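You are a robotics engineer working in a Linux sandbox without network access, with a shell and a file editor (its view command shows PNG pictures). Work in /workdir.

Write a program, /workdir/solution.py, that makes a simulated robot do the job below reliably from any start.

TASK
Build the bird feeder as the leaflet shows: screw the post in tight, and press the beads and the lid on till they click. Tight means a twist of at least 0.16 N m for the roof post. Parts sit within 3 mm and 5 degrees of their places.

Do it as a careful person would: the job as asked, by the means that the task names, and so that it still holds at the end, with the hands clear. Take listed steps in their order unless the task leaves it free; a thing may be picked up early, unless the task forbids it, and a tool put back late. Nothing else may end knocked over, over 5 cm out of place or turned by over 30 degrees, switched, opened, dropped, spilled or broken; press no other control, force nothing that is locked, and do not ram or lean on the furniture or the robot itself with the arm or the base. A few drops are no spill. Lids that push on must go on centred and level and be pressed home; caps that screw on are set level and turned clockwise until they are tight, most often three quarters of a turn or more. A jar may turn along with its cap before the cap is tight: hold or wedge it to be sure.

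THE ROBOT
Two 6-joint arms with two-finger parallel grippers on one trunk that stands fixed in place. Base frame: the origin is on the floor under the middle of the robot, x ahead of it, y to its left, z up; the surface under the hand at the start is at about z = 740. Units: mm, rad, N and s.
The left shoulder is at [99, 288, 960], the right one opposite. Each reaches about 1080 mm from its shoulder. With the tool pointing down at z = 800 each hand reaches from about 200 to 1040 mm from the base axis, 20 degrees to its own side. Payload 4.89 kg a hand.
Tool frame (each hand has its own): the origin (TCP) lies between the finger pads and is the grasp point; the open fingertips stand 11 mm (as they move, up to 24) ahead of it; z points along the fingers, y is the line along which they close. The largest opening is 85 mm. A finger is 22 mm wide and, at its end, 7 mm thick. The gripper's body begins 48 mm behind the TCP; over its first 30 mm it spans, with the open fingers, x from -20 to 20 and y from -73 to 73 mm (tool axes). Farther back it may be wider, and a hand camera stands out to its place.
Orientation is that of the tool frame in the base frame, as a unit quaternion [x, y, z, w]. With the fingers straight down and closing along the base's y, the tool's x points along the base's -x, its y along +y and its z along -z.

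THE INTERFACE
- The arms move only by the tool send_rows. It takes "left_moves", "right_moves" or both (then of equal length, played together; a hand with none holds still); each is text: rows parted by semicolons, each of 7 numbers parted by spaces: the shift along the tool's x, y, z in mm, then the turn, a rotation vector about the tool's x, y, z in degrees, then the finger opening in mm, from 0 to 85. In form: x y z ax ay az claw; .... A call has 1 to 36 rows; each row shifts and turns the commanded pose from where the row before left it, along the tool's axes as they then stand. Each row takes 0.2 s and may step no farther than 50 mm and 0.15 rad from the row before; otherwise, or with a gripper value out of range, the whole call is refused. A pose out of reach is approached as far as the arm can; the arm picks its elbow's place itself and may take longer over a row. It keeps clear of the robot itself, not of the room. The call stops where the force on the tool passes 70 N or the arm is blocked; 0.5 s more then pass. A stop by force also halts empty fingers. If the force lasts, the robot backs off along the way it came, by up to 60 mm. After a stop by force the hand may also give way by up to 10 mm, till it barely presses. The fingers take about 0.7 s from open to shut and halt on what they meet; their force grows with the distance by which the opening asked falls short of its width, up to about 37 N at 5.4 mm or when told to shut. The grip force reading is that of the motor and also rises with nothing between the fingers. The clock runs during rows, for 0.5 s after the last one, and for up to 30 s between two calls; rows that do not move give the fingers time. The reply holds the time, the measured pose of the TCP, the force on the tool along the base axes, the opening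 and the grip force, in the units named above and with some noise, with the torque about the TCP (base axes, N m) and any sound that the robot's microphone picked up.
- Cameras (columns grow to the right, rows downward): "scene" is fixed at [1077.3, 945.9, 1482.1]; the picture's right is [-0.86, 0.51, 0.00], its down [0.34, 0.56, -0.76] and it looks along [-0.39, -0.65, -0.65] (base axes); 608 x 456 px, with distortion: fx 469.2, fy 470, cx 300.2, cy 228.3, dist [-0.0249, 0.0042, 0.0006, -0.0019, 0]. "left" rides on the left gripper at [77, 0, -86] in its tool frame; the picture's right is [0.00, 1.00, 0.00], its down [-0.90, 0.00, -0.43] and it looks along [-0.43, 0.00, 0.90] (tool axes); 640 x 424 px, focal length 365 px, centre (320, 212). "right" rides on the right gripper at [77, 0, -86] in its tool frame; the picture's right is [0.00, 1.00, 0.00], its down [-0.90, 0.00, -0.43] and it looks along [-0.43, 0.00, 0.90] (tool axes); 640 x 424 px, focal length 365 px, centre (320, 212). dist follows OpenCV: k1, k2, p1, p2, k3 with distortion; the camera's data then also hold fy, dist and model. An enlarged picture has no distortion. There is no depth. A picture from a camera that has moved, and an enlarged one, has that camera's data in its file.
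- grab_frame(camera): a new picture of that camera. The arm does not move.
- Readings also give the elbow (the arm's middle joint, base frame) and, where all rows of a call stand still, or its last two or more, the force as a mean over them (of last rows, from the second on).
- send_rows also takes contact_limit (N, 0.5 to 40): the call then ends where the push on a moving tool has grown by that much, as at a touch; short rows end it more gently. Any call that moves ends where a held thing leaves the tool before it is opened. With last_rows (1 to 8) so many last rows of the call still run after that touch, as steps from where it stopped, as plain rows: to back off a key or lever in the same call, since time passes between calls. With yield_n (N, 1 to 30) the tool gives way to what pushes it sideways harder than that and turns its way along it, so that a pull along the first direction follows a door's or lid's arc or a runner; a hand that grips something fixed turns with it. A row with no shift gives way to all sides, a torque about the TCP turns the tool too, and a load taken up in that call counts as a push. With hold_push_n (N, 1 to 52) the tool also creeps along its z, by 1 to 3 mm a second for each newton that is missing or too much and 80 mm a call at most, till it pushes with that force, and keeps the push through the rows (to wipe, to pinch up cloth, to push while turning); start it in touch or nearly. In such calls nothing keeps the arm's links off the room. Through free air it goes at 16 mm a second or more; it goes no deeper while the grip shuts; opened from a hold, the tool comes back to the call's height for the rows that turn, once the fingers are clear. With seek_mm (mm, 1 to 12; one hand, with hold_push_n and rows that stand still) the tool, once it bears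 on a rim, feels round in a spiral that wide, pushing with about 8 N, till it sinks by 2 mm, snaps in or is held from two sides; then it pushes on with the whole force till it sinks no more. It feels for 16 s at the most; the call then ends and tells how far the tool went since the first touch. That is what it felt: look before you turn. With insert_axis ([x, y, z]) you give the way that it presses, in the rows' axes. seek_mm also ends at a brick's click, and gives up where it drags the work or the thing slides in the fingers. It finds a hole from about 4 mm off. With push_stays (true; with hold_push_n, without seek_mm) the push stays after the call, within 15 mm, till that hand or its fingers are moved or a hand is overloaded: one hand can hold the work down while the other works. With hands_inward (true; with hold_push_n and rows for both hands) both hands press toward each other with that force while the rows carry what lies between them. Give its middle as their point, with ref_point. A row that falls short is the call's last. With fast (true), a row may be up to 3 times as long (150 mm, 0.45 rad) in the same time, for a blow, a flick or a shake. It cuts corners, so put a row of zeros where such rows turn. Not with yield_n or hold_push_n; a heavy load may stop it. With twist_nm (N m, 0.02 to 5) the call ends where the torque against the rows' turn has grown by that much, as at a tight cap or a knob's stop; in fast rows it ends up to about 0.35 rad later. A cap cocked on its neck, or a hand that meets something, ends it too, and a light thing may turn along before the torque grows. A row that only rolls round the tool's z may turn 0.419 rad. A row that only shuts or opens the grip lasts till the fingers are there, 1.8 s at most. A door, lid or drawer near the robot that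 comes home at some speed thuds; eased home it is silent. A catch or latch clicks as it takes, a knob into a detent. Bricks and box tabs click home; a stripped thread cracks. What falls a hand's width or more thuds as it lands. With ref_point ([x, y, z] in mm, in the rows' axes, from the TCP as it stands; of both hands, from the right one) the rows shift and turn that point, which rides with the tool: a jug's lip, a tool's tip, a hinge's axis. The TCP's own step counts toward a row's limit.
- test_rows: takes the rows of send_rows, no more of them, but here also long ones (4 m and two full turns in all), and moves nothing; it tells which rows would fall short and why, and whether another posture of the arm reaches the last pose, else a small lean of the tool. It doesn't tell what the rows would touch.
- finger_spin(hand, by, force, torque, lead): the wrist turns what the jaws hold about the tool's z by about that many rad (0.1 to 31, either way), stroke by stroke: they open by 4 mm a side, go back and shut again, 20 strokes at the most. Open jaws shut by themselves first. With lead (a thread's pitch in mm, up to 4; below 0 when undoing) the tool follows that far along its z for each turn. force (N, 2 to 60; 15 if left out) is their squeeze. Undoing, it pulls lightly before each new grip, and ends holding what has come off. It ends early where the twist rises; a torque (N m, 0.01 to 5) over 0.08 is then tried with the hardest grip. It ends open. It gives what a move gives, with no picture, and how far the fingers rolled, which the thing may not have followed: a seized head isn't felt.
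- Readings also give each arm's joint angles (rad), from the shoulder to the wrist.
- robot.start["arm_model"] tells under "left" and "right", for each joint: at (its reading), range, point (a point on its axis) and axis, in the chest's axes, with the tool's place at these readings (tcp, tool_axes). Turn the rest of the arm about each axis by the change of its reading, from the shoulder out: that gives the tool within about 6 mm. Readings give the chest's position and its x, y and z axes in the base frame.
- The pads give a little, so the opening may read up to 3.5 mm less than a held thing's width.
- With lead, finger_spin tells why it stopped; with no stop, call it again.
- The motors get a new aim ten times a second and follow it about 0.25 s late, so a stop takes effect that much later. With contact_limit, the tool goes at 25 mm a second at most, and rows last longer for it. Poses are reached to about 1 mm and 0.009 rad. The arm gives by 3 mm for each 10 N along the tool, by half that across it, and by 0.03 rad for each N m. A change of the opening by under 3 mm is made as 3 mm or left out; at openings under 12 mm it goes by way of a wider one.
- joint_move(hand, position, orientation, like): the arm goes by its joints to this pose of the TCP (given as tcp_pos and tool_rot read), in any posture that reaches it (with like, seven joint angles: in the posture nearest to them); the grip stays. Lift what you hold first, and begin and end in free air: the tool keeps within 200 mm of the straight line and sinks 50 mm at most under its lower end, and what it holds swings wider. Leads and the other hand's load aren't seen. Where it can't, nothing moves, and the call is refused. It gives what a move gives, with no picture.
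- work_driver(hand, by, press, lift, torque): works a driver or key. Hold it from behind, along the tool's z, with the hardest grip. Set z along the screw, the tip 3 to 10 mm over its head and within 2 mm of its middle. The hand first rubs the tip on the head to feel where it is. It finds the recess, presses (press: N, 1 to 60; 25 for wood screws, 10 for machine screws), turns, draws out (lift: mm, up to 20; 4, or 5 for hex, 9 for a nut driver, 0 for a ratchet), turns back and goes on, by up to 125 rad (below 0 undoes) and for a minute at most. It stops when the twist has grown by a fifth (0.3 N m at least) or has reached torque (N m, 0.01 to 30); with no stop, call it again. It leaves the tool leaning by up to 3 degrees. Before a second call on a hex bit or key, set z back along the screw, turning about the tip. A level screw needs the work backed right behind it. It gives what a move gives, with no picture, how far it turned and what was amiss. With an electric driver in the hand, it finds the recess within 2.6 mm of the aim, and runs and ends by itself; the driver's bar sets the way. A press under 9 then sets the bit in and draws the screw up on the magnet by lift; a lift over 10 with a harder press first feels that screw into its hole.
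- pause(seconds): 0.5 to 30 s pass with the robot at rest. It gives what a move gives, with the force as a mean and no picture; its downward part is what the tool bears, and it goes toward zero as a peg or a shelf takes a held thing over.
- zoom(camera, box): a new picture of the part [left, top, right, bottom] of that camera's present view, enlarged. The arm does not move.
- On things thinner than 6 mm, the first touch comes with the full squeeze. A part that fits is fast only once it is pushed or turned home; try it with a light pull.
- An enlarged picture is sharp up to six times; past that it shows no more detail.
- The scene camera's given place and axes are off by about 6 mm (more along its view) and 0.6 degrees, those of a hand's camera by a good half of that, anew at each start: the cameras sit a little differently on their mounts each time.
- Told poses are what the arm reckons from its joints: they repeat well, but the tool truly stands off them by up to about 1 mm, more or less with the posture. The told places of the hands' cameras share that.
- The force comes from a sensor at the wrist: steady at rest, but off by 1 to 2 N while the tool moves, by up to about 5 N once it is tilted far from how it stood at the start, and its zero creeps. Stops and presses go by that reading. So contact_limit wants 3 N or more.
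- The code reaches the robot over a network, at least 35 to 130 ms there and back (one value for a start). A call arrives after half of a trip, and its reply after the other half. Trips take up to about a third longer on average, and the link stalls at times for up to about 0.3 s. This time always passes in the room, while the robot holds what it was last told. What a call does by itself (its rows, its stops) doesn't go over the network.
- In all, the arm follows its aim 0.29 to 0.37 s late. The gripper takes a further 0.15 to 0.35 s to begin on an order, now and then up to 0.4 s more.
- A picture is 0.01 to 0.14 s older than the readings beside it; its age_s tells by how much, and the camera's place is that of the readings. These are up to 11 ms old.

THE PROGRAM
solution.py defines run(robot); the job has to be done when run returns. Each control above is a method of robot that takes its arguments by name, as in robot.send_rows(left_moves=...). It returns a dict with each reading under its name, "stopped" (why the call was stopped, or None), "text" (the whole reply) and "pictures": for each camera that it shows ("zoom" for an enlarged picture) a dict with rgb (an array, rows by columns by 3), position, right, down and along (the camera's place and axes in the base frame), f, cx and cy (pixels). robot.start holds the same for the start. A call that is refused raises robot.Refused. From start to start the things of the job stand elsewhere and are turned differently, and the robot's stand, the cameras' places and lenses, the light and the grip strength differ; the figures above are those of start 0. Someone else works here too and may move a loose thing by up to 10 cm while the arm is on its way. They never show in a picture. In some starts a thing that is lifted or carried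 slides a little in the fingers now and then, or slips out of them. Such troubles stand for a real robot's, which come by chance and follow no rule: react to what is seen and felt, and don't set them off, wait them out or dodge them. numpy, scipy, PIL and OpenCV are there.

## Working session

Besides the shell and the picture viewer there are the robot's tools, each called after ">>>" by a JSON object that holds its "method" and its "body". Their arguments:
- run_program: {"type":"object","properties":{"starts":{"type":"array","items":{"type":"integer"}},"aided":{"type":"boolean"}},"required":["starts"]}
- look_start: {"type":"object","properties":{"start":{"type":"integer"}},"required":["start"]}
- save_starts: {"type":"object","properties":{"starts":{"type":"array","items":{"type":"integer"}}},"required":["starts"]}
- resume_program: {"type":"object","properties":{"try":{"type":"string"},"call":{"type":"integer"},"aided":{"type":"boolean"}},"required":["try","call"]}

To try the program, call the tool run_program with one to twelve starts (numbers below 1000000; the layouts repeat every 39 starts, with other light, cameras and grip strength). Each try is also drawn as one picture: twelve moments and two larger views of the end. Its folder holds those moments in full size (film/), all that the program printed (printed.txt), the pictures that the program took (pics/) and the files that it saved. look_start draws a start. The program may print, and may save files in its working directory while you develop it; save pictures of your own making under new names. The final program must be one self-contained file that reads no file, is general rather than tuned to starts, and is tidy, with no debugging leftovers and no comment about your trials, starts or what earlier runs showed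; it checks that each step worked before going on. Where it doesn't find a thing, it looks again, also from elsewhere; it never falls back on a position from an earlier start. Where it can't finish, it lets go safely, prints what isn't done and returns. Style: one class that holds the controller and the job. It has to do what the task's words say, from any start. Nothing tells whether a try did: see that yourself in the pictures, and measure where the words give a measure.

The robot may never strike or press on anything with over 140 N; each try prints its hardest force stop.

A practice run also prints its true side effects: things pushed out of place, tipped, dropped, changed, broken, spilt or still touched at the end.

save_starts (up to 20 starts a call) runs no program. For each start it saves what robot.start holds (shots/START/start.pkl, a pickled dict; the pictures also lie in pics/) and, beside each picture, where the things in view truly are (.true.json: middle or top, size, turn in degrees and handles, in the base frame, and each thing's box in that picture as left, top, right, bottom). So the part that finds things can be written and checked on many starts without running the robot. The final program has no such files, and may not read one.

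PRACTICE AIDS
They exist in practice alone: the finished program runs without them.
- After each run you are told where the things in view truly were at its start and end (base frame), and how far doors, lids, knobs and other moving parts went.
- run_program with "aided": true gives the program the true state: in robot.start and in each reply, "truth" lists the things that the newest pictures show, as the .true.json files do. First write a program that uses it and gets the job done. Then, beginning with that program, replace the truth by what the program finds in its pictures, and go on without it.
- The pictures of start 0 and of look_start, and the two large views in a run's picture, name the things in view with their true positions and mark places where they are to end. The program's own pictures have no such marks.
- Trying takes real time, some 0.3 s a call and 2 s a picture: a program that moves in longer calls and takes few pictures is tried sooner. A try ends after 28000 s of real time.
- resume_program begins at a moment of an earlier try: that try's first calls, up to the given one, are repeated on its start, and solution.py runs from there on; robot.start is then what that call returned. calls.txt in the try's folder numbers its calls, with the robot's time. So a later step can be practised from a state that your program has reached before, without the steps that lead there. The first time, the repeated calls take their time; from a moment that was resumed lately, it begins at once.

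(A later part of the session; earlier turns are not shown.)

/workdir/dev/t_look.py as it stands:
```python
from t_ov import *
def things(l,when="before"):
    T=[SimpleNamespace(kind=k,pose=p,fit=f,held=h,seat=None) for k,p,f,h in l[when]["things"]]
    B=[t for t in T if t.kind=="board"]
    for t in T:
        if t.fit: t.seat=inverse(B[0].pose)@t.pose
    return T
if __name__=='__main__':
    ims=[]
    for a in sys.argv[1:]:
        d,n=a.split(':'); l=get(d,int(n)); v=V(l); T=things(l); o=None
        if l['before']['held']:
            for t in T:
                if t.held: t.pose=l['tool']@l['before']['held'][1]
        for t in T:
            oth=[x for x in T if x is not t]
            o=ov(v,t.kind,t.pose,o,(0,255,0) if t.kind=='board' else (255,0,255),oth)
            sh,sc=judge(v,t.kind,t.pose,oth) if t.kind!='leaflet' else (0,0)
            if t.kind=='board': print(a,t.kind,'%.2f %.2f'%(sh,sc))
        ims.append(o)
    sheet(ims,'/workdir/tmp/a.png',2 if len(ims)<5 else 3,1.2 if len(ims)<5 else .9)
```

```bash
cd /workdir; sed -n 295,325p src/p2_vision.py; cat src/p3_job.py
```

```text
        for _ in range(5):
            miss = misses(values)
            slopes = np.column_stack([misses(values + nudge) - miss
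                                      for nudge in 1e-4 * np.eye(len(free))]) / 1e-4
            weighted = slopes.T * 0.3 / (1 + (4 * miss / reach) ** 2)
            values = values - np.linalg.solve(weighted @ slopes + np.eye(len(free)),
                                              weighted @ miss + values)
    place, _, change = unpack(values)
    return place, None if mount is None else mount + change


def judge(view, kind, pose, others, colour=0.25):
    """How much of a thing the view should show at this pose, and how well it does (0 to 1).
    A wrong colour costs this share of the score; glare can wash it out."""
    lines, share = lines_in(view, kind, pose, others)
    if len(lines) < 12:
        return 0.0, 0.0
    if kind in BOXES:
        length, width, height = BOXES[kind]
        spots = block(np.linspace(-0.3, 0.3, 9) * length, (-width / 5, width / 5), [height])
    else:
        radius, height = {"post": (4, 85), "cup": (13, 44), "spool": (8.5, 28), "bead": (5, 11),
                          "lid": (65, 12)}[kind]
        spots = ring(0, 0, height, radius, 16)[:, :3]
    spots = apply(pose, spots)
    spots = spots[visible(view, spots, [other for other in others if other.kind != "board"])]
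    tint = 1.0
    if len(spots) > 3:
        u, v = project(view, spots).round().astype(int).T
        tint = min(coloured(view, kind)[v, u].mean() / 0.5, 1)
    return share, support(view, lines, pose[None])[0] * (1 - colour * (1 - tint))


# ---------------------------------------------------------------- the job

class BirdFeeder:
    """The controller of both arms, its picture of the table, and the job itself."""

    def __init__(self, robot):
        self.robot = robot
        self.now = dict(robot.start)
        self.white = {hand: white_balance(robot.start["pictures"][hand]["rgb"]) for hand in MIRROR}
        self.mount = {hand: np.zeros(7) for hand in MIRROR}
        self.opening = {hand: 85 for hand in MIRROR}
        self.calibrated, self.parked = set(), set()
        self.hand = self.main = "left"
        self.things = []
        self.board = self.leaflet = self.held = None
        self.cloud, self.wide_views = np.zeros((0, 3)), []
        self.worktop, self.last_missed = np.zeros((0, 2)), None
        self.overview, self.mirages, self.dropped = None, [], False
        self.heard = ""

    # ------------------------------------------------------------ moving

    def reading(self, name):
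        return np.array(self.now[f"{self.hand}_{name}"])

    @property
    def tool(self):
        return frame(*self.reading("tcp_pos"), *Rotation.from_quat(self.reading("tool_rot")).as_rotvec())

    def send(self, poses, **options):
        """Takes the tool through the poses. False if something stopped it."""
        rows = []
        for before, after in zip([self.tool] + poses, poses):
            step = inverse(before) @ after
            numbers = *step[:3, 3], *turn_of(step) / DEG, self.opening[self.hand]
            rows.append(" ".join(f"{number:.3f}" for number in numbers))
        for first in range(0, len(rows), 36):
            moves = {f"{self.hand}_moves": ";".join(rows[first:first + 36])}
            self.now.update(self.robot.send_rows(**moves, **options))
            self.heard += " ".join(line for line in self.now["text"].splitlines()
                                   if line.startswith("heard"))
            if self.now["stopped"]:
                if "left the tool" in self.now["stopped"]:
                    self.lose_held()
                return False
        return True

    def move(self, goal, step=40.0, **options):
        return self.send(straight(self.tool, goal, step) + [goal], **options)

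    def fingers(self, opening):
        self.opening[self.hand] = opening
        self.send([self.tool])

    def settle(self, goal):
        """Ends within a fraction of a mm of goal. The joints stick, so each try comes from above."""
        for _ in range(4):
            above = raised(goal, 6)
            self.send(straight(self.tool, above, 20) + straight(above, goal, 3) + [goal])
            error = inverse(goal) @ self.tool
            if distance(goal, self.tool) < 0.4 and np.linalg.norm(turn_of(error)) < 0.5 * DEG:
                return

    def lower(self, by, step=1.0, force=4.0):
        """Goes straight down by so many mm at most. True if it has touched something."""
        return not self.move(raised(self.tool, -by), step, contact_limit=force)

    def rise(self, by):
        """Goes straight up, as far as the arm reaches."""
        while by > 0 and joints_for(self.hand, raised(self.tool, by)) is None:
            by -= 5
        self.move(raised(self.tool, max(by, 3)), 25)

    def others(self, *left_out):
        return [thing for thing in self.things if not among(thing, left_out)]

    def room(self, hand, tool, opening, ignored=None, within=15.0):
        """The gaps round the gripper and the arm at this tool pose, or None if out of reach."""
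        joints = joints_for(hand, tool)
        if joints is None:
            return None
        obstacles = [column for thing in self.others(ignored, self.held) for column in thing.columns]
        gripper, arm = apply(tool, skin("gripper", int(opening))), arm_at(hand, joints)[1]
        body = gripper[skin("gripper", int(opening))[:, 2] < -30]
        return np.r_[gaps(gripper, obstacles, within), gaps(arm, obstacles, within + 60) - 60,
                     min(body[:, 2].min() - TABLE - 5, arm[:, 2].min() - TABLE - 70, within)]

    def elbow_room(self, tool):
        """The least gap round the arm and what it holds."""
        found = self.room(self.hand, tool, self.reading("opening"), within=25.0)
        if found is None:
            return -np.inf
        if self.held is None:
            return min(found.min(), tool[2, 3] - TABLE - 25)
        load = apply(tool @ self.held.in_hand, skin(self.held.kind))
        obstacles = [column for thing in self.others(self.held) for column in thing.columns]
        return min(found.min(), gaps(load, obstacles, 25.0).min(), load[:, 2].min() - TABLE)

    def route(self, start, goal):
        """A clear way to goal: up, across by the joints, and down. None if there is none."""
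        spare = np.clip(min(self.elbow_room(start), self.elbow_room(goal)) - 2, -5, 10)
        top = max(start[2, 3], goal[2, 3])
        for lift, inward in product((0, 20, 50, 90, 150, 220, 300), (0, 120)):
            ends = [within_reach(self.hand, raised(pose, top + lift - pose[2, 3]), inward)
                    for pose in (start, goal)]
            if ends[0] is None or ends[1] is None:
                continue
            across = by_joints(self.hand, *ends) + ends[1:]
            up, down = straight(start, ends[0], 40), straight(ends[1], goal, 40)
            way = up + up[-1:] + across + down + [goal]
            away = ((min(distance(pose, start), distance(pose, goal)), pose) for pose in halved(way))
            if all(self.elbow_room(pose) >= min(spare + far / 3, 18) for far, pose in away if far > 1):
                return way
        return None

    def outside(self, points):
        """How far the points lie outside the stretch of table on which the parts were found."""
        planes = faces(self.worktop)
        return (points[..., :2] @ planes[:, :2].T + planes[:, 2]).max(-1)

    def effort(self, poses):
        """How far a load goes by these poses. It counts for more where that is high up, over the
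        board, or towards the table's edge."""
        places = np.array([middle_of(self.held.kind, pose @ self.held.in_hand) for pose in poses])
        edge = np.array(BOXES["board"][:2]) / 2 + size_of(self.held.kind) / 4 + 15
        over = (np.abs(apply(inverse(self.board.pose), places)[:, :2]) < edge).all(1)
        weights = 3 * over + (places[:, 2] - TABLE) / 50 + np.clip(self.outside(places) / 10 + 1, 0, 6)
        return np.linalg.norm(np.diff(places, axis=0), axis=1) @ weights[1:]

    def carrying_route(self, goal):
        """A way for a load that keeps it low and beside the board for as long as can be."""
        start, board = self.tool, self.board.pose
        ways = [self.route(start, goal)]
        if ways[0] is None or joints_for(self.hand, start) is None or distance(start, goal) < 100:
            return ways[0]
        x, y = np.array(BOXES["board"][:2]) / 2 + min(size_of(self.held.kind), 150) / 2 + 30
        seat = np.clip(apply(inverse(board), goal[:3, 3]), -85, 85)
        spots = apply(board, np.vstack([block((-x, x), (-y, seat[1], y), [0]),
                                        block(seat[:1], (-y, y), [0])]))
        direct, rounds = [start] + by_joints(self.hand, start, goal), []
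        for turns in [*permutations(spots, 1), *permutations(spots, 2)]:
            lengths = np.cumsum(np.linalg.norm(np.diff([start[:3, 3], *turns, goal[:3, 3]], axis=0)[:, :2], axis=1))
            stops = [direct[int(length / lengths[-1] * (len(direct) - 1))].copy() for length in lengths[:-1]]
            for stop, turn in zip(stops, turns):
                stop[:3, 3] = *turn[:2], min(start[2, 3], goal[2, 3])
            rounds.append(list(zip([start] + stops, stops + [goal])))
        rounds.sort(key=lambda legs: self.effort([pose for leg in legs for pose in between(*leg, 6)]))
        for legs in rounds[:10]:
            if all(self.elbow_room(stop) >= 18 for stop, _ in legs[1:]):
                parts = [self.route(*leg) for leg in legs]
                ways += [sum(parts, [])] if all(parts) else []
        return min(ways, key=self.effort)

    def travel(self, goal):
        """Goes to goal by a clear way; with a load, at half the pace."""
        way = self.route(self.tool, goal) if self.held is None else self.carrying_route(goal)
        if way is None:
            return False
        self.parked.discard(self.hand)
        return self.send(way if self.held is None else halved([self.tool] + way)[1:] + [goal])

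    def park(self):
        if self.hand not in self.parked:
            side = MIRROR[self.hand][1]
            if not self.travel(pointing((340, 420 * side, 1120), 0)):
                raise RuntimeError(f"the {self.hand} arm has no way back")
            self.parked.add(self.hand)

    def use(self, hand):
        """Goes on with this hand, the other one drawn back."""
        for self.hand in sorted(MIRROR, key=lambda name: name == hand):
            if self.hand != hand:
                self.park()

    # ------------------------------------------------------------ seeing

    def look(self, at=None, size=0.0):
        """The view from the hand, or that of a field so many mm wide round a point."""
        if at is None:
            picture = self.robot.grab_frame(camera=self.hand)["pictures"][self.hand]
        else:
            whole = imagined_view(self.tool, 0)
            half = PICTURE * np.clip(size / pixel_size(whole, at) / PICTURE[0], 0.25, 1) / 2
            middle = np.clip(project(whole, at), half, PICTURE - half)
            box = [int(value) for value in (*(middle - half), *(middle + half))]
            picture = self.robot.zoom(camera=self.hand, box=box)["pictures"]["zoom"]
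        return self.view_of(picture)

    def view_of(self, picture):
        return make_view(picture, self.tool, self.reading("opening"), self.white[self.hand],
                         self.mount[self.hand])

    def put(self, thing, pose):
        """Notes where a thing is. What is fitted to the board goes along with the board."""
        thing.pose, thing.columns = pose, columns(thing.kind, pose)
        if thing is self.board:
            for part in self.things:
                if part.seat is not None:
                    self.put(part, pose @ part.seat)

    def add(self, kind, pose, blur, view):
        thing = SimpleNamespace(kind=kind, blur=blur, seen_from=view.eye, seat=None, in_hand=None,
                                failures=0, moved=False, doubted=self.dropped)
        self.put(thing, pose)
        self.things.append(thing)
        return thing

    def forget(self, thing):
        self.things = self.others(thing)
        self.last_missed, self.overview = thing.pose[:2, 3], None

    def lose_held(self):
        if self.held is not None:
            self.put(self.held, self.tool @ self.held.in_hand)
            self.forget(self.held)
            self.held, self.dropped, self.mirages = None, True, []
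            for part in self.loose():
                part.doubted |= np.linalg.norm(part.pose[:2, 3] - self.last_missed) < 120

    def loose(self, kind=None):
        return [thing for thing in self.others(self.held) if thing.kind in STEPS
                and thing.seat is None and kind in (None, thing.kind)]

    def fitted(self, kind):
        return [thing for thing in self.things if thing.kind == kind and thing.seat is not None]

    def missing(self):
        """The kinds of which not all are accounted for."""
        return [kind for kind, count in [("board", 1)] + [(k, len(STEPS[k])) for k in STEPS]
                if sum(thing.kind == kind for thing in self.things) < count]

    def blur(self, view, pose):
        """About how far off a place that is read from this view may be."""
        return pixel_size(view, pose[:3, 3]) * (1 if self.hand in self.calibrated else 2)

    def follow(self, thing, view):
        """Looks for a known thing in a view: True if seen, False if gone, None if unclear."""
        others = self.others(thing)
        share = lines_in(view, thing.kind, thing.pose, others)[1]
        if share < (0.08 if thing is self.board else 0.4):
            return None
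        blur = self.blur(view, thing.pose)
        for slack in (2 + 3 * max(blur, thing.blur), 20):
            pose = locate(view, thing.kind, thing.pose, slack, others)
            if judge(view, thing.kind, pose, others)[1] > GOOD_FIT[thing.kind] * (slack + 80) / 100:
                if blur < 1.5 * thing.blur + 0.6 or distance(pose, thing.pose) > 4 * blur:
                    thing.blur = blur
                    self.put(thing, pose)
                return True
        return False if share > 0.7 and blur < 1.5 * thing.blur + 0.5 else None

    def mirage(self, point):
        """Whether close looks have twice found nothing here."""
        return sum(np.linalg.norm(point - other) < 25 for other in self.mirages) > 1

    def covered(self, view, kind, pose):
        """Whether a known thing stands where this one would be, or in front of it."""
        others = self.others(self.board if kind == "board" else None)
        obstacles = [column for thing in others for column in thing.columns]
        return (any(behind(thing, middle_of(kind, pose), view.eye) for thing in others)
                or kind != "board" and gaps(apply(pose, skin(kind)), obstacles, 1).min() < -8)

    def observe(self, view):
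        """Brings the picture of the table up to date. Returns the things that the view shows."""
        if self.held is not None:
            self.put(self.held, self.tool @ self.held.in_hand)
        seen = []
        for thing in [self.board] * (self.board is not None) + self.loose():
            found = self.follow(thing, view)
            if found and not any(behind(other, middle_of(thing.kind, thing.pose), view.eye)
                                 for other in seen if other.kind == thing.kind):
                seen.append(thing)
            elif found is not None and thing is not self.board:
                self.forget(thing)
        wanted = {*self.missing(), *(thing.kind for thing in self.loose())}
        if not among(self.board, seen):
            wanted.add("board")
        for kind, poses, slack in guesses(view):
            if kind not in wanted or self.covered(view, kind, poses[0]):
                continue
            others = self.others(self.board if kind == "board" else None)
            poses = [locate(view, kind, pose, slack, others) for pose in poses]
            marks = [judge(view, kind, pose, others, 1.0) for pose in poses]
            best = int(np.argmax([score * min(share, 0.6) for share, score in marks]))
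            pose, (share, score) = poses[best], marks[best]
            surplus = kind != "board" and kind not in self.missing()
            if (share < 0.5 + 0.2 * surplus or score < GOOD_FIT[kind] + 0.05 * surplus
                    or self.covered(view, kind, pose) or self.mirage(middle_of(kind, pose))):
                continue
            if kind != "board" or self.board is None:
                seen.append(self.add(kind, pose, self.blur(view, pose), view))
            else:
                ahead = self.board.pose[:3, 0]
                self.put(self.board, max(like_poses(kind, pose), key=lambda like: like[:3, 0] @ ahead))
                seen.append(self.board)
            if kind == "board":
                self.board = seen[-1]
                wanted.remove(kind)
        return seen

    def viewpoint(self, hand, target, away, turn=0.0, leans=(0, 10, 20, 30, 40), floor=0.0):
        """A clear tool pose from which the camera sees target from so many mm away."""
        bearing = np.arctan2(*(target - ARM_BASE * MIRROR[hand])[1::-1])
        for lean, share in product(leans, (1, 0.75, 0.5, 0.25, 0)):
            tool = pointing(target, bearing + turn * share, lean * DEG)
            tool = tool @ frame(*(away * np.array([0.35, 0, -0.937]) - CAMERA[:3, 3]))
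            found = self.room(hand, tool, 85, within=30.0)
            if found is not None and found.min() >= 25 and tool[2, 3] >= floor:
                return tool
        return None

    def overlook(self, target, turn=0.0, away=480):
        """Takes in the table round target from high up, with whichever hand can."""
        floor = TABLE + (LEAFLET_HEIGHT + 50 if self.leaflet is None else 150)
        for hand, extra in product(sorted(MIRROR, key=lambda name: name != self.main), (0, 130)):
            tool = self.viewpoint(hand, target, away + extra, turn, (10, 20, 30), floor)
            if tool is not None:
                self.use(hand)
                if self.held is None:
                    self.opening[hand] = 85
                if self.travel(tool):
                    self.take_in(self.look())
                    return

    def take_in(self, view):
        """Observes a wide view, and uses it to place the leaflet while that is uncertain."""
        if self.leaflet is None or self.leaflet.blur > 0.25:
            view.landmarks = landmarks(view)
            self.cloud = np.vstack([self.cloud] + [triangulate(old, view) for old in self.wide_views])
            self.wide_views.append(view)
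            pose, share = fit_leaflet(self.cloud, self.wide_views)
            if pose is not None:
                self.things = self.others(self.leaflet)
                self.leaflet = self.add("leaflet", pose, 1 - share, view)
                for thing in self.loose():
                    if behind(self.leaflet, middle_of(thing.kind, thing.pose), thing.seen_from):
                        self.things = self.others(thing)
        self.observe(view)
        self.overview = view

    def levels(self, others, point=None):
        """The heights at which a part can lie on the other things, or on those near a point."""
        return {0} | {round(apply(thing.pose, pieces(thing.kind)[0])[:, 2].max() - TABLE)
                      for thing in others if thing.kind not in TALL and
                      (point is None or gaps(point[None] * [1, 1, 0] + [0, 0, TABLE],
                                             thing.columns, 30).min() < 10)}

    def best_fit(self, views, kind, point, known):
        """(score, pose) of the way of lying near point that fits the views best."""
        others = self.others(known)
        self.follow(self.board, views[0])
        poses = [raised(seat, ENTRY[kind][1]) for seat in self.free_seats(kind)]
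        poses += rough_poses(views, kind, point, self.levels(others, point), others)
        return identify(views, kind, poses + ([known.pose] if known else []), others)

    def examine(self, kind, point, known=None):
        """Looks closely, from three sides, how a part lies near point, and notes it."""
        others, views, size = self.others(known), [], size_of(kind)
        self.use(self.main)
        self.opening[self.hand] = 85
        for turn, away in product((0, 110, -110, 60, -60, 160, -160), (175, 240)):
            tool = self.viewpoint(self.hand, point, away + size / 2, turn * DEG, (15, 25, 0))
            if tool is None or len(views) == 3:
                continue
            eye = (tool @ CAMERA)[:3, 3]
            if (all(unit(view.eye - point) @ unit(eye - point) < 0.88 for view in views)
                    and not any(behind(other, point + [0, 0, 8], eye) for other in others
                                if other.kind in TALL)
                    and self.travel(tool)):
                views.append(self.look(point, 70 + 2.2 * size))
        if not views:
            self.overlook(point, away=330)
            return among(known, self.things)
        score, pose = self.best_fit(views, kind, point, known)
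        if score < GOOD_FIT[kind]:
            self.mirages.append(point)
            self.things = others
            return False
        known = known or self.add(kind, pose, 0.0, views[0])
        known.blur, known.doubted = 0.5, False
        self.put(known, pose)
        return True

    def find_fallen(self, kind):
        """Examines what the last wide view shows of this kind's colour that nothing explains."""
        view, self.overview = self.overview, None
        middle = self.board.pose[:2, 3] if self.last_missed is None else self.last_missed
        points = []
        for clue in [] if view is None else clues(view, kind, self.things):
            for level in sorted(self.levels(self.things), reverse=True):
                point = on_level(view, project(view, clue), level + 15)
                if (level in self.levels(self.things, point) and not self.mirage(point)
                        and np.linalg.norm(point[:2] - middle) < 450
                        and all(np.linalg.norm(point - other) > 25 for other in points)):
                    points.append(point)
        points.sort(key=lambda point: np.linalg.norm(point[:2] - middle))
        return any(self.examine(kind, point) for point in points[:4])

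    def search(self, done):
        """Looks over the table until done() holds: where a thing was last missed, then from one
        known place to the next, and all that again from nearer by."""
        for turn, away in ((0, 480), (60 * DEG, 380), (-60 * DEG, 300)):
            visited = []
            while not done():
                spots = [middle_of(thing.kind, thing.pose)[:2] for thing in self.others(self.held)
                         if thing.kind not in ("leaflet", "bead")] + list(self.worktop)
                spots = np.array(spots or [(700, y) for y in (0, 300, -300)])
                if visited:
                    apart = np.linalg.norm(spots[:, None] - visited, axis=2).min(1)
                    if apart.max() < away / 3.5:
                        break
                    visited.append(spots[apart.argmax()])
                else:
                    visited.append(spots.mean(0) if self.last_missed is None else self.last_missed)
                self.overlook(np.r_[visited[-1], TABLE], turn, away)
        return done()

    def calibrate(self, thing):
        """Finds how the camera really sits on the hand, from views of one thing."""
        views = []
        for away, turn, lean in ((330, 0, 0), (200, -100, 0), (300, -60, 20), (190, 0, -15),
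                                 (300, 60, 20), (200, 100, 0)):
            tool = self.viewpoint(self.hand, middle_of(thing.kind, thing.pose), away, turn * DEG,
                                  range(lean, 41, 10))
            if tool is not None and self.travel(tool):
                view, before = self.look(), thing.pose
                if among(thing, self.observe(view)):
                    views.append(view)
                if distance(before, thing.pose) > 15 or not among(thing, self.things):
                    return False
        if len(views) < 3:
            return False
        doubt = [5, 5, 1, 0, 0, 0.03 * (thing.kind in BOXES)] + [4] * 3 + [0.007] * 3 + [0.003]
        pose, mount = refine(views, thing.kind, thing.pose, frame(*thing.pose[:3, 3]), doubt,
                             self.others(thing), (14, 10, 6, 4, 2, 2), self.mount[self.hand])
        if np.mean([judge(remount(view, mount), thing.kind, pose, self.others(thing))[1]
                    for view in views]) < GOOD_FIT[thing.kind]:
            return False
        self.mount[self.hand] = mount
        self.calibrated.add(self.hand)
        self.put(thing, raised(pose, thing.pose[2, 3] - pose[2, 3]))
        return True

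    def get_bearings(self):
        """Finds the board, the leaflet and the parts, and chooses the hand that builds."""
        for self.hand in MIRROR:
            self.take_in(self.view_of(self.robot.start["pictures"][self.hand]))
        if not self.search(lambda: self.board is not None):
            raise RuntimeError("the board is not to be seen")
        middle = self.board.pose[:3, 3]
        self.main = min(MIRROR, key=lambda hand: np.hypot(*(middle - ARM_BASE * MIRROR[hand])[:2]))
        for turn in (-30, 30, 0, -60, 60):
            if self.leaflet is None:
                self.overlook(middle + 120 * unit(middle * [1, 1, 0]), turn * DEG)
            elif self.leaflet.blur > 0.25:
                self.overlook(apply(self.leaflet.pose, np.array([0, 2 * turn, 0])), turn * DEG)
        for _ in range(4):
            self.search(lambda: not self.missing())
            self.worktop = np.vstack([apply(thing.pose, pieces(thing.kind)[0])[:, :2]
                                      for thing in self.things if thing.kind not in TALL])
            self.use(self.main)
            if self.calibrate(self.board):
                return
            self.overlook(self.board.pose[:3, 3])
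        raise RuntimeError("the camera could not be calibrated on the board")
```

```bash
cd /workdir; cat src/p4_work.py
```

```text
    # ------------------------------------------------------------ planning

    def strain(self, hand, tool, opening, part, lift):
        """How awkward it is to come down to a tool pose from lift mm above; inf if it can't be."""
        if joints_for(hand, raised(tool, lift)) is None:
            return np.inf
        found = self.room(hand, tool, opening, part)
        tips = apply(tool, skin("gripper", int(max(opening - PLAY, 0))))[:, 2].min()
        if found is None or found.min() < 1.5 or tips < TABLE + 0.3:
            return np.inf
        joints = joints_for(hand, tool)
        return (4 * ((1 - found / 15) ** 2).sum() + 8 * abs(tool[2, 1]) + 0.15 * abs(joints[5])
                + 2 * max(0.8 - joints[2], 0))

    def easiest(self, hand, part, poses, hold):
        """(strain, pose) of the best among the part's poses and their likes, held like this."""
        options = []
        for pose in poses:
            on_board = pose[2, 3] > TABLE + 5 and upright(pose)
            lift = TABLE + ENTRY[part.kind][0] + 15 - pose[2, 3] if on_board else HOVER
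            way, opening = distance(pose, part.pose) / 400, HOLDS[part.kind][0] + PLAY
            options += [(way + self.strain(hand, like @ hold, opening, part, lift), like)
                        for like in like_poses(part.kind, pose)]
        return min(options, key=lambda option: option[0], default=(np.inf, None))

    def plan(self, hand, part, targets, holds):
        """The best way to take a part for one of the targets, as (its pose, the hold), or None."""
        least, best = np.inf, None
        for cost, hold in holds:
            if cost < least:
                strain, pose = self.easiest(hand, part, [part.pose], hold)
                if cost + strain < least:
                    cost += strain + self.easiest(hand, part, targets, hold)[0]
                    if cost < least:
                        least, best = cost, (pose, hold)
        return best

    def free_seats(self, kind):
        seats = [frame(x, y, z, rz=heading) for x, y, z, heading in STEPS[kind]]
        return [self.board.pose @ seat for seat in seats
                if all(distance(seat, part.seat) > 5 for part in self.fitted(kind))]

    def free_spots(self, part, hand):
        """Open places among the parts' own, which this hand and the main one reach with ease."""
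        axes = [np.arange(axis.min(), axis.max(), 20) for axis in self.worktop.T]
        spots = np.array(list(product(*axes)))
        spots = spots[self.outside(spots) < -25]
        obstacles = [column for thing in self.others(part) for column in thing.columns]
        size = np.hypot(*skin(part.kind)[:, :2].T).max()
        costs = np.array([size + 70 - gaps(np.array([[*spot, TABLE]]), obstacles, size + 70).min()
                          for spot in spots]) * 4
        costs += 0.2 * np.linalg.norm(spots - part.pose[:2, 3], axis=1)
        for name in {hand, self.main}:
            reach = np.linalg.norm(spots - (ARM_BASE * MIRROR[name])[:2], axis=1)
            costs += np.maximum(np.abs(reach - 650) - 130, 0)
        chosen = []
        for spot in spots[np.argsort(costs)]:
            if len(chosen) < 8 and all(np.linalg.norm(spot - other) > 50 for other in chosen):
                chosen.append(spot)
        return chosen

    def open_poses(self, part, poses):
        obstacles = [column for thing in self.others(part) for column in thing.columns]
        return [pose for pose in poses
                if gaps(apply(pose, skin(part.kind)), obstacles, 15).min() >= 12]

    # ------------------------------------------------------------ taking and holding

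    def still_held(self):
        """Whether the part is still between the fingers. If not, its place is unknown."""
        if self.held is not None and abs(self.reading("opening") - HOLDS[self.held.kind][0]) > 5:
            self.lose_held()
        return self.held is not None

    def fetch(self, hand, part, targets, holds):
        """Picks a part up. None if this hand has no way to, else whether it now holds it."""
        width, chosen = HOLDS[part.kind][0], None
        for _ in range(4):
            if chosen is None:
                chosen = self.plan(hand, part, targets(), holds)
                if chosen is None:
                    return None
                self.put(part, chosen[0])
                self.use(hand)
                if hand not in self.calibrated and not self.calibrate(part):
                    return False
            self.opening[hand] = width + PLAY
            hover = raised(part.pose @ chosen[1], HOVER)
            if not self.travel(hover):
                return False
            if not among(part, self.observe(self.look())):
                self.forget(part)
                return False
            if on_side(part.pose) and part.pose[:3, 2] @ chosen[0][:3, 2] < 0:
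                chosen = None
                continue
            goal = part.pose @ chosen[1]
            if self.strain(hand, goal, width + PLAY, part, HOVER) == np.inf:
                chosen = None
            elif distance(goal, hover) < 15:
                break
        else:
            return False
        near = raised(goal, 35)
        self.send(straight(self.tool, near, 20) + straight(near, goal, 4) + [goal], contact_limit=6)
        if self.tool[2, 3] > goal[2, 3] + 3:
            self.rise(HOVER)
            return False
        in_hand = inverse(self.tool) @ part.pose
        self.fingers(0)
        self.held, part.in_hand = part, inverse(chosen[1])
        part.in_hand[[0, 2], 3] = in_hand[[0, 2], 3]
        if self.still_held():
            self.rise(CARRY)
            if self.still_held():
                return True
        self.fingers(width + PLAY)
        self.rise(HOVER)
        return False

    def measure_hold(self):
        """Sees how the held part lies in the fingers."""
        part, tool = self.held, self.tool
        pose = tool @ part.in_hand
        width, height, _ = HOLDS[part.kind]
        small = part.kind in ("bead", "spool", "cup")
        view = self.look(middle_of(part.kind, pose), 3 * width) if small else self.look()
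        grip = tool @ frame(z=apply(part.in_hand, np.array([0, 0, height]))[2])
        pose = locate_held(view, part.kind, pose, grip)
        if pose is not None:
            part.in_hand = inverse(tool) @ pose
        return pose is not None

    def let_go(self, pose, lift):
        part, self.held = self.held, None
        self.put(part, pose)
        self.fingers(HOLDS[part.kind][0] + PLAY)
        self.rise(lift)

    def set_down(self, targets):
        """Stands the held part on the table at the best of the targets."""
        part = self.held
        for _ in range(3):
            strain, pose = self.easiest(self.hand, part, self.open_poses(part, targets),
                                        inverse(part.in_hand))
            if strain == np.inf or not self.still_held():
                return False
            arrived = self.travel(raised(pose @ inverse(part.in_hand), CARRY))
            if not self.still_held():
                return False
            self.measure_hold()
            self.observe(self.look())
            if arrived and self.open_poses(part, [pose]):
                self.settle(raised(pose @ inverse(part.in_hand), 6))
                if self.lower(20, force=3) and self.still_held():
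                    self.let_go(pose, HOVER + 20)
                    self.observe(self.look())
                    part.doubted = self.dropped
                    return True
                self.rise(CARRY)
                targets = [target for target in targets if distance(target, pose) > 40]
        return False

    def rearrange(self, part):
        """Stands a part up, or brings it to an open place. None if neither hand has a way to."""
        kind, standing = part.kind, upright(part.pose)
        if kind in BOXES and not standing:
            return self.tip_over(part)
        hands = sorted(MIRROR, key=lambda name: name != self.main)
        for stand, hand in product((True,) if standing else (True, False), hands):
            spots = self.free_spots(part, hand)
            if stand:
                headings = np.arange(0, 180, 30) * DEG if kind in BOXES else (0,)
                targets = [resting(kind, spot, 0, turn) for spot, turn in product(spots, headings)]
                holds = grasps(kind, LEANS) if standing else side_grasps(kind, (45, 40, 50, 35, 55, 25))
            else:
                base = (ARM_BASE * MIRROR[self.main])[:2]
                targets = [resting(kind, spot, RESTS[kind][0], np.arctan2(*(spot - base)[::-1]) + turn * DEG)
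                           for spot, turn in product(spots, (100, -100, 140, -140))]
                holds = (side_grasps(kind, (90, 75, 105, 60)) + end_grasps(kind) if on_side(part.pose)
                         else side_grasps(kind, (135, 130, 140, 125)))
            targets = self.open_poses(part, targets)
            holding = self.fetch(hand, part, lambda: targets, holds)
            if holding is not None:
                part.moved = True
                return holding and self.set_down(targets)
        return None

    def tip_over(self, rail):
        """Lays a rail flat that stands on its edge. None if there is no room for that."""
        thickness, options = height_of(rail.kind), []
        axis = rail.pose @ frame(z=thickness / 2, rx=-np.sign(rail.pose[2, 1]) * np.pi / 2)
        for along, turn, side in product((0, 25, -25, 45, -45), (0, np.pi), (1, -1)):
            start = axis @ pointing((along, 0, 4), turn) @ frame(z=-fingertip(thickness))
            lower_edge = axis @ frame(y=-side * thickness / 2, z=-HOLDS[rail.kind][0] / 2)
            end = raised(shifted(start, lower_edge, [0, 0, 0, side * 50 * DEG, 0, 0]), 4)
            strain = sum(self.strain(self.main, tool, thickness + PLAY, rail, HOVER)
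                         for tool in (start, end))
            options.append((strain + abs(along) / 20, start, end))
        strain, start, end = min(options, key=lambda option: option[0])
        if strain == np.inf:
            return None
        self.use(self.main)
        self.opening[self.hand] = thickness + PLAY
        if self.travel(raised(start, HOVER)) and not self.lower(HOVER, 4, 6):
            self.fingers(0)
            self.move(end, 4)
            self.lower(10, force=3)
            self.fingers(thickness + 4)
            self.move(self.tool @ frame(z=-20), 4)
        self.rise(HOVER)
        self.forget(rail)
        return True

    def nudge(self, part):
        """Pushes a part into the open with the shut fingertips."""
        middle, length = middle_of(part.kind, part.pose), 30 + size_of(part.kind) / 3
        points = apply(part.pose, skin(part.kind)) - middle
        obstacles = [column for thing in self.others(part) for column in thing.columns]
        options = []
        for heading, side in product(np.arange(0, 360, 15) * DEG, (90, -90)):
            way, across = frame(rz=heading)[:3, :2].T
            back = (points @ way)[np.abs(points @ across) < 11].min()
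            tips = middle + way * (back - 13) + [0, 0, points[:, 2].min() + 3]
            start = pointing(tips, heading + side * DEG) @ frame(z=-fingertip(0))
            end = frame(*way * (length + 6)) @ start
            front = middle + points[points @ way > 0] + [0, 0, 3]
            room = [gaps(front + way * by, obstacles, 30).min() for by in np.linspace(0, length, 6)]
            outside = self.outside(middle + way * length)
            strain = max(self.strain(self.main, tool, 0, part, HOVER) for tool in (start, end))
            if min(room) > min(room[0], 3) - 2 and strain < np.inf:
                options.append((strain - room[-1] + max(outside + 40, 0), start, end))
        if not options:
            return False
        _, start, end = min(options, key=lambda option: option[0])
        self.use(self.main)
        if not self.travel(raised(start, HOVER)):
            return False
        self.fingers(0)
        if not self.lower(HOVER, 4, 6):
            self.move(end, 4, contact_limit=8)
        self.rise(HOVER)
        self.forget(part)
        return True

    def make_way(self, part):
        """Where the main hand has no way with a part: looks again, then moves the part, then
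        whatever stands close to it or to the board, and pushes it if all that is no help."""
        if not part.failures and upright(part.pose):
            for thing in (self.board, part):
                self.overlook(thing.pose[:3, 3], away=330)
            return False
        stuck = not part.moved or not upright(part.pose)
        gap = [gaps(apply(thing.pose, skin(thing.kind)), (part if stuck else self.board).columns, 60).min()
               for thing in self.loose()]
        for apart, thing in sorted(zip(gap, self.loose()), key=lambda pair: (pair[1] is not part, pair[0])):
            if stuck if thing is part else apart < 60 and not thing.moved:
                done = self.rearrange(thing)
                if done is not None:
                    return done
        return stuck and self.nudge(part)

    # ------------------------------------------------------------ fitting

    def lookout(self, over):
        """The tool pose at or near this one that shows most of the board past the held part."""
        part, options, best = self.held, [], (-np.inf, None)
        for back, side, up in product((0, 120, 240), (0, 90, -90, 160, -160, 230, -230), (0, 35, 70)):
            tool = frame(*over[:3, 1] * side + np.cross([0, 0, back], over[:3, 1])) @ raised(over, up)
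            cost = (np.linalg.norm([back, side, up]) + distance(tool, self.tool) / 4) / 2000
            options.append((cost, 18 if back or side else 0, tool))
        for cost, room, tool in sorted(options, key=lambda option: option[0]):
            if best[0] < 1.25 - cost and self.elbow_room(tool) > room:
                self.put(part, tool @ part.in_hand)
                view = imagined_view(tool, self.reading("opening"))
                share = lines_in(view, "board", self.board.pose, self.others(self.board))[1]
                merit = min(share, 0.25) + (share > 0.12) - cost
                best = max(best, (merit, tool), key=lambda option: option[0])
        return best[1]

    def take_aim(self, seat, above):
        """Brings the held part over its seat, and measures both the part and the board."""
        part = self.held
        for _ in range(4):
            before = self.board.pose
            tool = self.lookout(raised(before @ seat @ inverse(part.in_hand), above))
            if tool is None:
                return False
            arrived = self.travel(tool)
            if not self.still_held():
                return False
            measured = arrived and self.measure_hold()
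            if not among(self.board, self.observe(self.look())):
                self.overlook(before[:3, 3], away=350)
            elif measured and np.abs(self.board.pose - before)[:2, 3].max() < 12:
                over = raised(self.board.pose @ seat @ inverse(part.in_hand), above)
                return distance(over, self.tool) < 20 or self.travel(over)
        return False

    def set_on(self, part):
        """Lowers the held part onto a free seat as far as it goes by itself. Returns that seat."""
        strain, pose = self.easiest(self.hand, part, self.free_seats(part.kind), inverse(part.in_hand))
        if strain == np.inf:
            return None
        seat = inverse(self.board.pose) @ pose
        entry, short = ENTRY[part.kind]
        drop = entry - seat[2, 3]
        for _ in range(4):
            if not self.take_aim(seat, drop + 12):
                return None
            goal = self.board.pose @ seat @ inverse(part.in_hand)
            self.settle(raised(goal, drop + 3))
            heights = np.r_[drop + 2:drop - 4:-1, drop - 4:short + 7:-3, short + 5:short - 9:-1]
            left = self.tool[2, 3] - goal[2, 3]
            for force in (4, 10, None):
                if force is None:
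                    self.send([self.tool] * 2, hold_push_n=10, seek_mm=4,
                              insert_axis=(-self.tool[2, :3]).tolist())
                else:
                    self.send([raised(self.tool, height - left) for height in heights
                               if height < left], contact_limit=force)
                if not self.still_held():
                    return None
                left = self.tool[2, 3] - goal[2, 3]
                if left < short - 5:
                    break
                if left < short + 2.5:
                    return seat
            self.rise(drop + 8 + goal[2, 3] - self.tool[2, 3])
        return None

    def twist(self, axis):
        """The torque on the tool about an upright axis; it grows against a clockwise turn."""
        lever = (self.tool[:3, 3] - axis[:3, 3]) / 1000
        return (self.reading("torque") + np.cross(lever, self.reading("ft_force")))[2]

    def bear_down(self, force):
        for _ in range(3):
            missing = force - self.reading("ft_force")[2]
            if missing > 2:
                self.move(raised(self.tool, -0.35 * missing), 1.0)

    def swings(self, axis, step, limit):
        """Tool poses ever further round an upright axis, for as long as the arm can follow."""
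        poses = []
        while len(poses) * abs(step) < limit:
            pose = shifted(self.tool, axis, [0, 0, 0, 0, 0, step * (len(poses) + 1)])
            found = self.room(self.hand, pose, 40)
            if found is None or found.min() < 4:
                break
            poses.append(pose)
        return poses

    def screw_in(self, post):
        """Turns the post clockwise till it is tight. A push keeps the board from turning along."""
        axis, level = frame(*middle_of("post", self.tool @ post.in_hand)), self.tool[2, 3]
        turned, zero = 0.0, self.twist(axis)
        while turned < 16 * np.pi and self.still_held():
            self.bear_down(8)
            stroke = self.swings(axis, -0.08, 2 * np.pi)[:-6] or [self.tool]
            if self.send([raised(pose, -0.08 * LEAD * k) for k, pose in enumerate(stroke)],
                         twist_nm=0.08):
                turned += 0.08 * max(len(stroke), 10)
            else:
                turned += 1
                self.bear_down(10)
                for _ in range(14):
                    self.send(self.swings(axis, -2.5 * DEG, 2 * DEG) * 2 or [self.tool])
                    if self.twist(axis) - zero > TIGHT:
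                        return True
            self.fingers(HOLDS["post"][0] + PLAY)
            self.move(raised(self.tool, level - min(turned * LEAD, 5) - self.tool[2, 3]))
            self.send(self.swings(axis, 0.13, 2 * np.pi) or [self.tool])
            zero = self.twist(axis)
            self.fingers(0)
        return False

    def press_home(self, part):
        """Presses on a part with the shut fingertips till it clicks."""
        top = apply(part.pose, np.array([0, 0, height_of(part.kind) + ENTRY[part.kind][1]]))
        tools = [(lean, pointing(top, yaw, lean) @ frame(x=-9.5 * (lean > 0), z=-fingertip(0)))
                 for lean, yaw in product(np.arange(0, 41, 10) * DEG, np.arange(-180, 180, 15) * DEG)]
        costs = [6 * lean + self.strain(self.hand, tool, 0, part, 30) for lean, tool in tools]
        if min(costs) == np.inf:
            return False
        on_board = inverse(self.board.pose) @ tools[int(np.argmin(costs))][1]
        for force in (24, 32, 40):
            self.travel(raised(self.board.pose @ on_board, 30))
            self.fingers(0)
            self.observe(self.look())
            self.settle(raised(self.board.pose @ on_board, 4))
            self.lower(10 + 0.3 * force, force=force)
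            self.rise(35)
            if "snap" in self.heard:
                return True
        return False

    def in_place(self, part):
        """Looks whether a part sits where it was fitted."""
        view = self.look()
        self.observe(view)
        others = self.others(part)
        pose = refine([view], part.kind, part.pose, frame(*middle_of(part.kind, part.pose)),
                      [2, 2, 1, 0, 0, 0.01 * (part.kind in BOXES)], others, (5, 3, 2))[0]
        share, score = judge(view, part.kind, pose, others)
        return share < 0.2 or (score > 0.8 * GOOD_FIT[part.kind] and distance(pose, part.pose) < 3)

    def mount_part(self, part):
        """Takes one part from the table to its seat. None if the main hand can't do that."""
        kind = part.kind
        if not upright(part.pose):
            return None
        holding = self.fetch(self.main, part, lambda: self.free_seats(kind), grasps(kind, LEANS))
        if not holding:
            return holding
        self.heard = ""
        seat = self.set_on(part)
        if seat is None:
            return False
        if kind == "post" and not self.screw_in(part):
            self.let_go(self.board.pose @ seat, HOVER)
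            raise RuntimeError("the post does not get tight")
        part.seat = seat
        self.let_go(self.board.pose @ seat, max(ENTRY[kind][0] - seat[2, 3] + 15, HOVER))
        if not self.in_place(part) or (kind in ("bead", "lid") and not self.press_home(part)):
            self.forget(part)
            return False
        return True

    def put_away(self):
        """Leaves whatever the hand still holds on the table."""
        if self.still_held():
            part = self.held
            self.put(part, self.tool @ part.in_hand)
            spots = self.free_spots(part, self.hand)
            turns = np.arange(0, 180, 30) * DEG if part.kind in BOXES else (0,)
            self.set_down([frame(*spot, TABLE, rz=turn) for spot, turn in product(spots, turns)])
        if self.still_held():
            self.lower(self.tool[2, 3] - TABLE, 4)
            self.fingers(self.reading("opening") + PLAY)
            self.lose_held()
            self.rise(HOVER)

    def do_step(self, kind):
        for _ in range(len(STEPS[kind]) + 12):
            if not self.free_seats(kind):
                break
            if not self.search(lambda: kind not in self.missing() or self.find_fallen(kind)):
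                raise RuntimeError(f"a {kind} is not to be seen")
            part = min(self.loose(kind), key=lambda p: (p.failures, distance(p.pose, self.board.pose)))
            if part.doubted and not self.examine(kind, middle_of(kind, part.pose), part):
                continue
            done = self.mount_part(part)
            if not (self.make_way(part) if done is None else done):
                self.put_away()
                part.failures, part.doubted = part.failures + 1, True
        if self.free_seats(kind):
            raise RuntimeError(f"a {kind} could not be fitted")

    def build(self):
        try:
            self.get_bearings()
            for kind in STEPS:
                self.do_step(kind)
            self.park()
        except (RuntimeError, self.robot.Refused) as trouble:
            self.put_away()
            undone = [kind for kind in STEPS if len(self.fitted(kind)) < len(STEPS[kind])]
            print(f"Stopped: {trouble}. Not fitted: {', '.join(undone)}.")
        else:
            print("The bird feeder is built.")


def run(robot):
    BirdFeeder(robot).build()
```

```bash
cd /workdir/dev; cat t_holdall.py; cat t_hold.py; cat ed.py; cat lg.sh; ls ../runs | tail -30
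```

```text
"""all in-hand looks of some runs, with the present locate_held. env S=1 shrinks the zoom"""
import os,glob
os.environ['OMP_NUM_THREADS']=os.environ['OPENBLAS_NUM_THREADS']='1'
from t_look import *
cv2.setNumThreads(1)
def shrunk(l,field):
    p=dict(l['picture']); kind,ih=l['before']['held']; v=V(l)
    s=pixel_size(v,middle_of(kind,l['tool']@ih))*640/field
    if s>0.97: return l
    small=cv2.resize(p['rgb'],None,fx=s,fy=s,interpolation=cv2.INTER_AREA); h,w=small.shape[:2]; x,y=(640-w)//2,(424-h)//2
    p['rgb']=cv2.copyMakeBorder(small,y,424-h-y,x,640-w-x,cv2.BORDER_REPLICATE); p['f']*=s; p['cx']=p['cx']*s+x; p['cy']=p['cy']*s+y
    return dict(l,picture=p)
def fit(l):
    kind,ih=l['before']['held']; tool=l['tool']
    if os.environ.get('S') and kind in('bead','spool','cup'): l=shrunk(l,70+2.2*size_of(kind))
    v=V(l); G=GOOD_FIT[kind]; GOOD_FIT[kind]=-1
    p=locate_held(v,kind,tool@ih,tool@frame(z=apply(ih,np.array([0,0,HOLDS[kind][1]]))[2])); GOOD_FIT[kind]=G
    return v,p
def one(d):
    R=[]
    for l in extract(d):
        if l['by']=='measure_hold':
            kind,ih=l['before']['held']; v,p=fit(l); q=inverse(l['tool'])@p
            R.append((d,l['n'],kind,judge(v,kind,p,[])[1],q[:3,3]-ih[:3,3],np.degrees(turn_of(q@inverse(ih))),q))
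    extract.cache_clear()
    return R
if __name__=='__main__':
    from multiprocessing import Pool
    ds=sorted(os.path.basename(d) for a in sys.argv[2:] for d in glob.glob(f'/workdir/runs/{a}*'))
    R=sum(Pool(2).map(one,ds,1),[]); pickle.dump(R,open(f'/workdir/tmp/hold_{sys.argv[1]}.pkl','wb'))
    for k in STEPS:
        r=[x for x in R if x[2]==k]; s=np.array([x[3] for x in r]); d=np.array([x[4] for x in r])
        if r: print('%-10s n%d score p0/5/50 %s low %d | |d| p50 %s p95 %s'%(k,len(r),np.percentile(s,[0,5,50]).round(2),(s<=GOOD_FIT[k]).sum(),np.median(abs(d),0).round(2),np.percentile(abs(d),95,0).round(1)),[(x[0][4:],x[1]) for x in r if x[3]<=GOOD_FIT[k]][:4])
from t_look import *
ims=[]
for a in sys.argv[1:]:
    d,n=a.split(':'); l=get(d,int(n)); v=V(l); kind,ih=l['before']['held']; tool=l['tool']
    GOOD=dict(GOOD_FIT); GOOD_FIT[kind]=-1
    p=locate_held(v,kind,tool@ih,tool@frame(z=apply(ih,np.array([0,0,HOLDS[kind][1]]))[2])); GOOD_FIT.update(GOOD)
    print(a,kind,'before %.2f %.2f'%judge(v,kind,tool@ih,[]),'fit %.2f %.2f'%judge(v,kind,p,[]),'edges only %.2f'%judge(v,kind,p,[],0)[1],((inverse(tool)@p)[:3,3]-ih[:3,3]).round(1),l['mount'].round(3))
    ims.append(ov(v,kind,p,ov(v,kind,tool@ih,col=(0,255,0))))
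sheet(ims,'/workdir/tmp/a.png',3,.75)
G,Vn,J,W=('/workdir/src/%s.py'%n for n in ('p1_geometry','p2_vision','p3_job','p4_work'))
def sub(f,a,b,n=1):
    s=open(f).read(); assert s.count(a)>=1,(f,a); open(f,'w').write(s.replace(a,b) if n==0 else s.replace(a,b,n))
def cut(f,a,b,new):
    s=open(f).read(); i=s.index(a); j=s.index(b,i); open(f,'w').write(s[:i]+new+s[j:])
#!/bin/bash
# usage: lg.sh run [from-pattern] : condensed log
f=/workdir/runs/$1/log.txt
awk -v p="$2" 'BEGIN{on=(p=="")} p!="" && $0~p {on=1} on' $f | grep -vE "^ *(>park|>search|<search True|>measure_hold|>in_place|>set_on|>take_aim|>plan|>fetch|#[0-9]+ (grab|zoom))" | sed -E 's/stopped in row ([0-9]+) \((left|right) hand\): /STOP\1 /; s/the force on the tool changed by as much as was asked.*/touch/; s/ \([0-9.]+s\)$//' | cut -c1-${W:-150}
024_start15
024_start2
024_start7
025_start11
025_start15
025_start16
025_start2
026_start11
026_start15
026_start16
026_start2
027_start15
028_start15
029_start15
030_start0
030_start12
030_start19
030_start8
031_start0
031_start11
031_start12
031_start13
031_start14
031_start15
031_start16
031_start17
031_start18
031_start19
031_start2
031_start8
```

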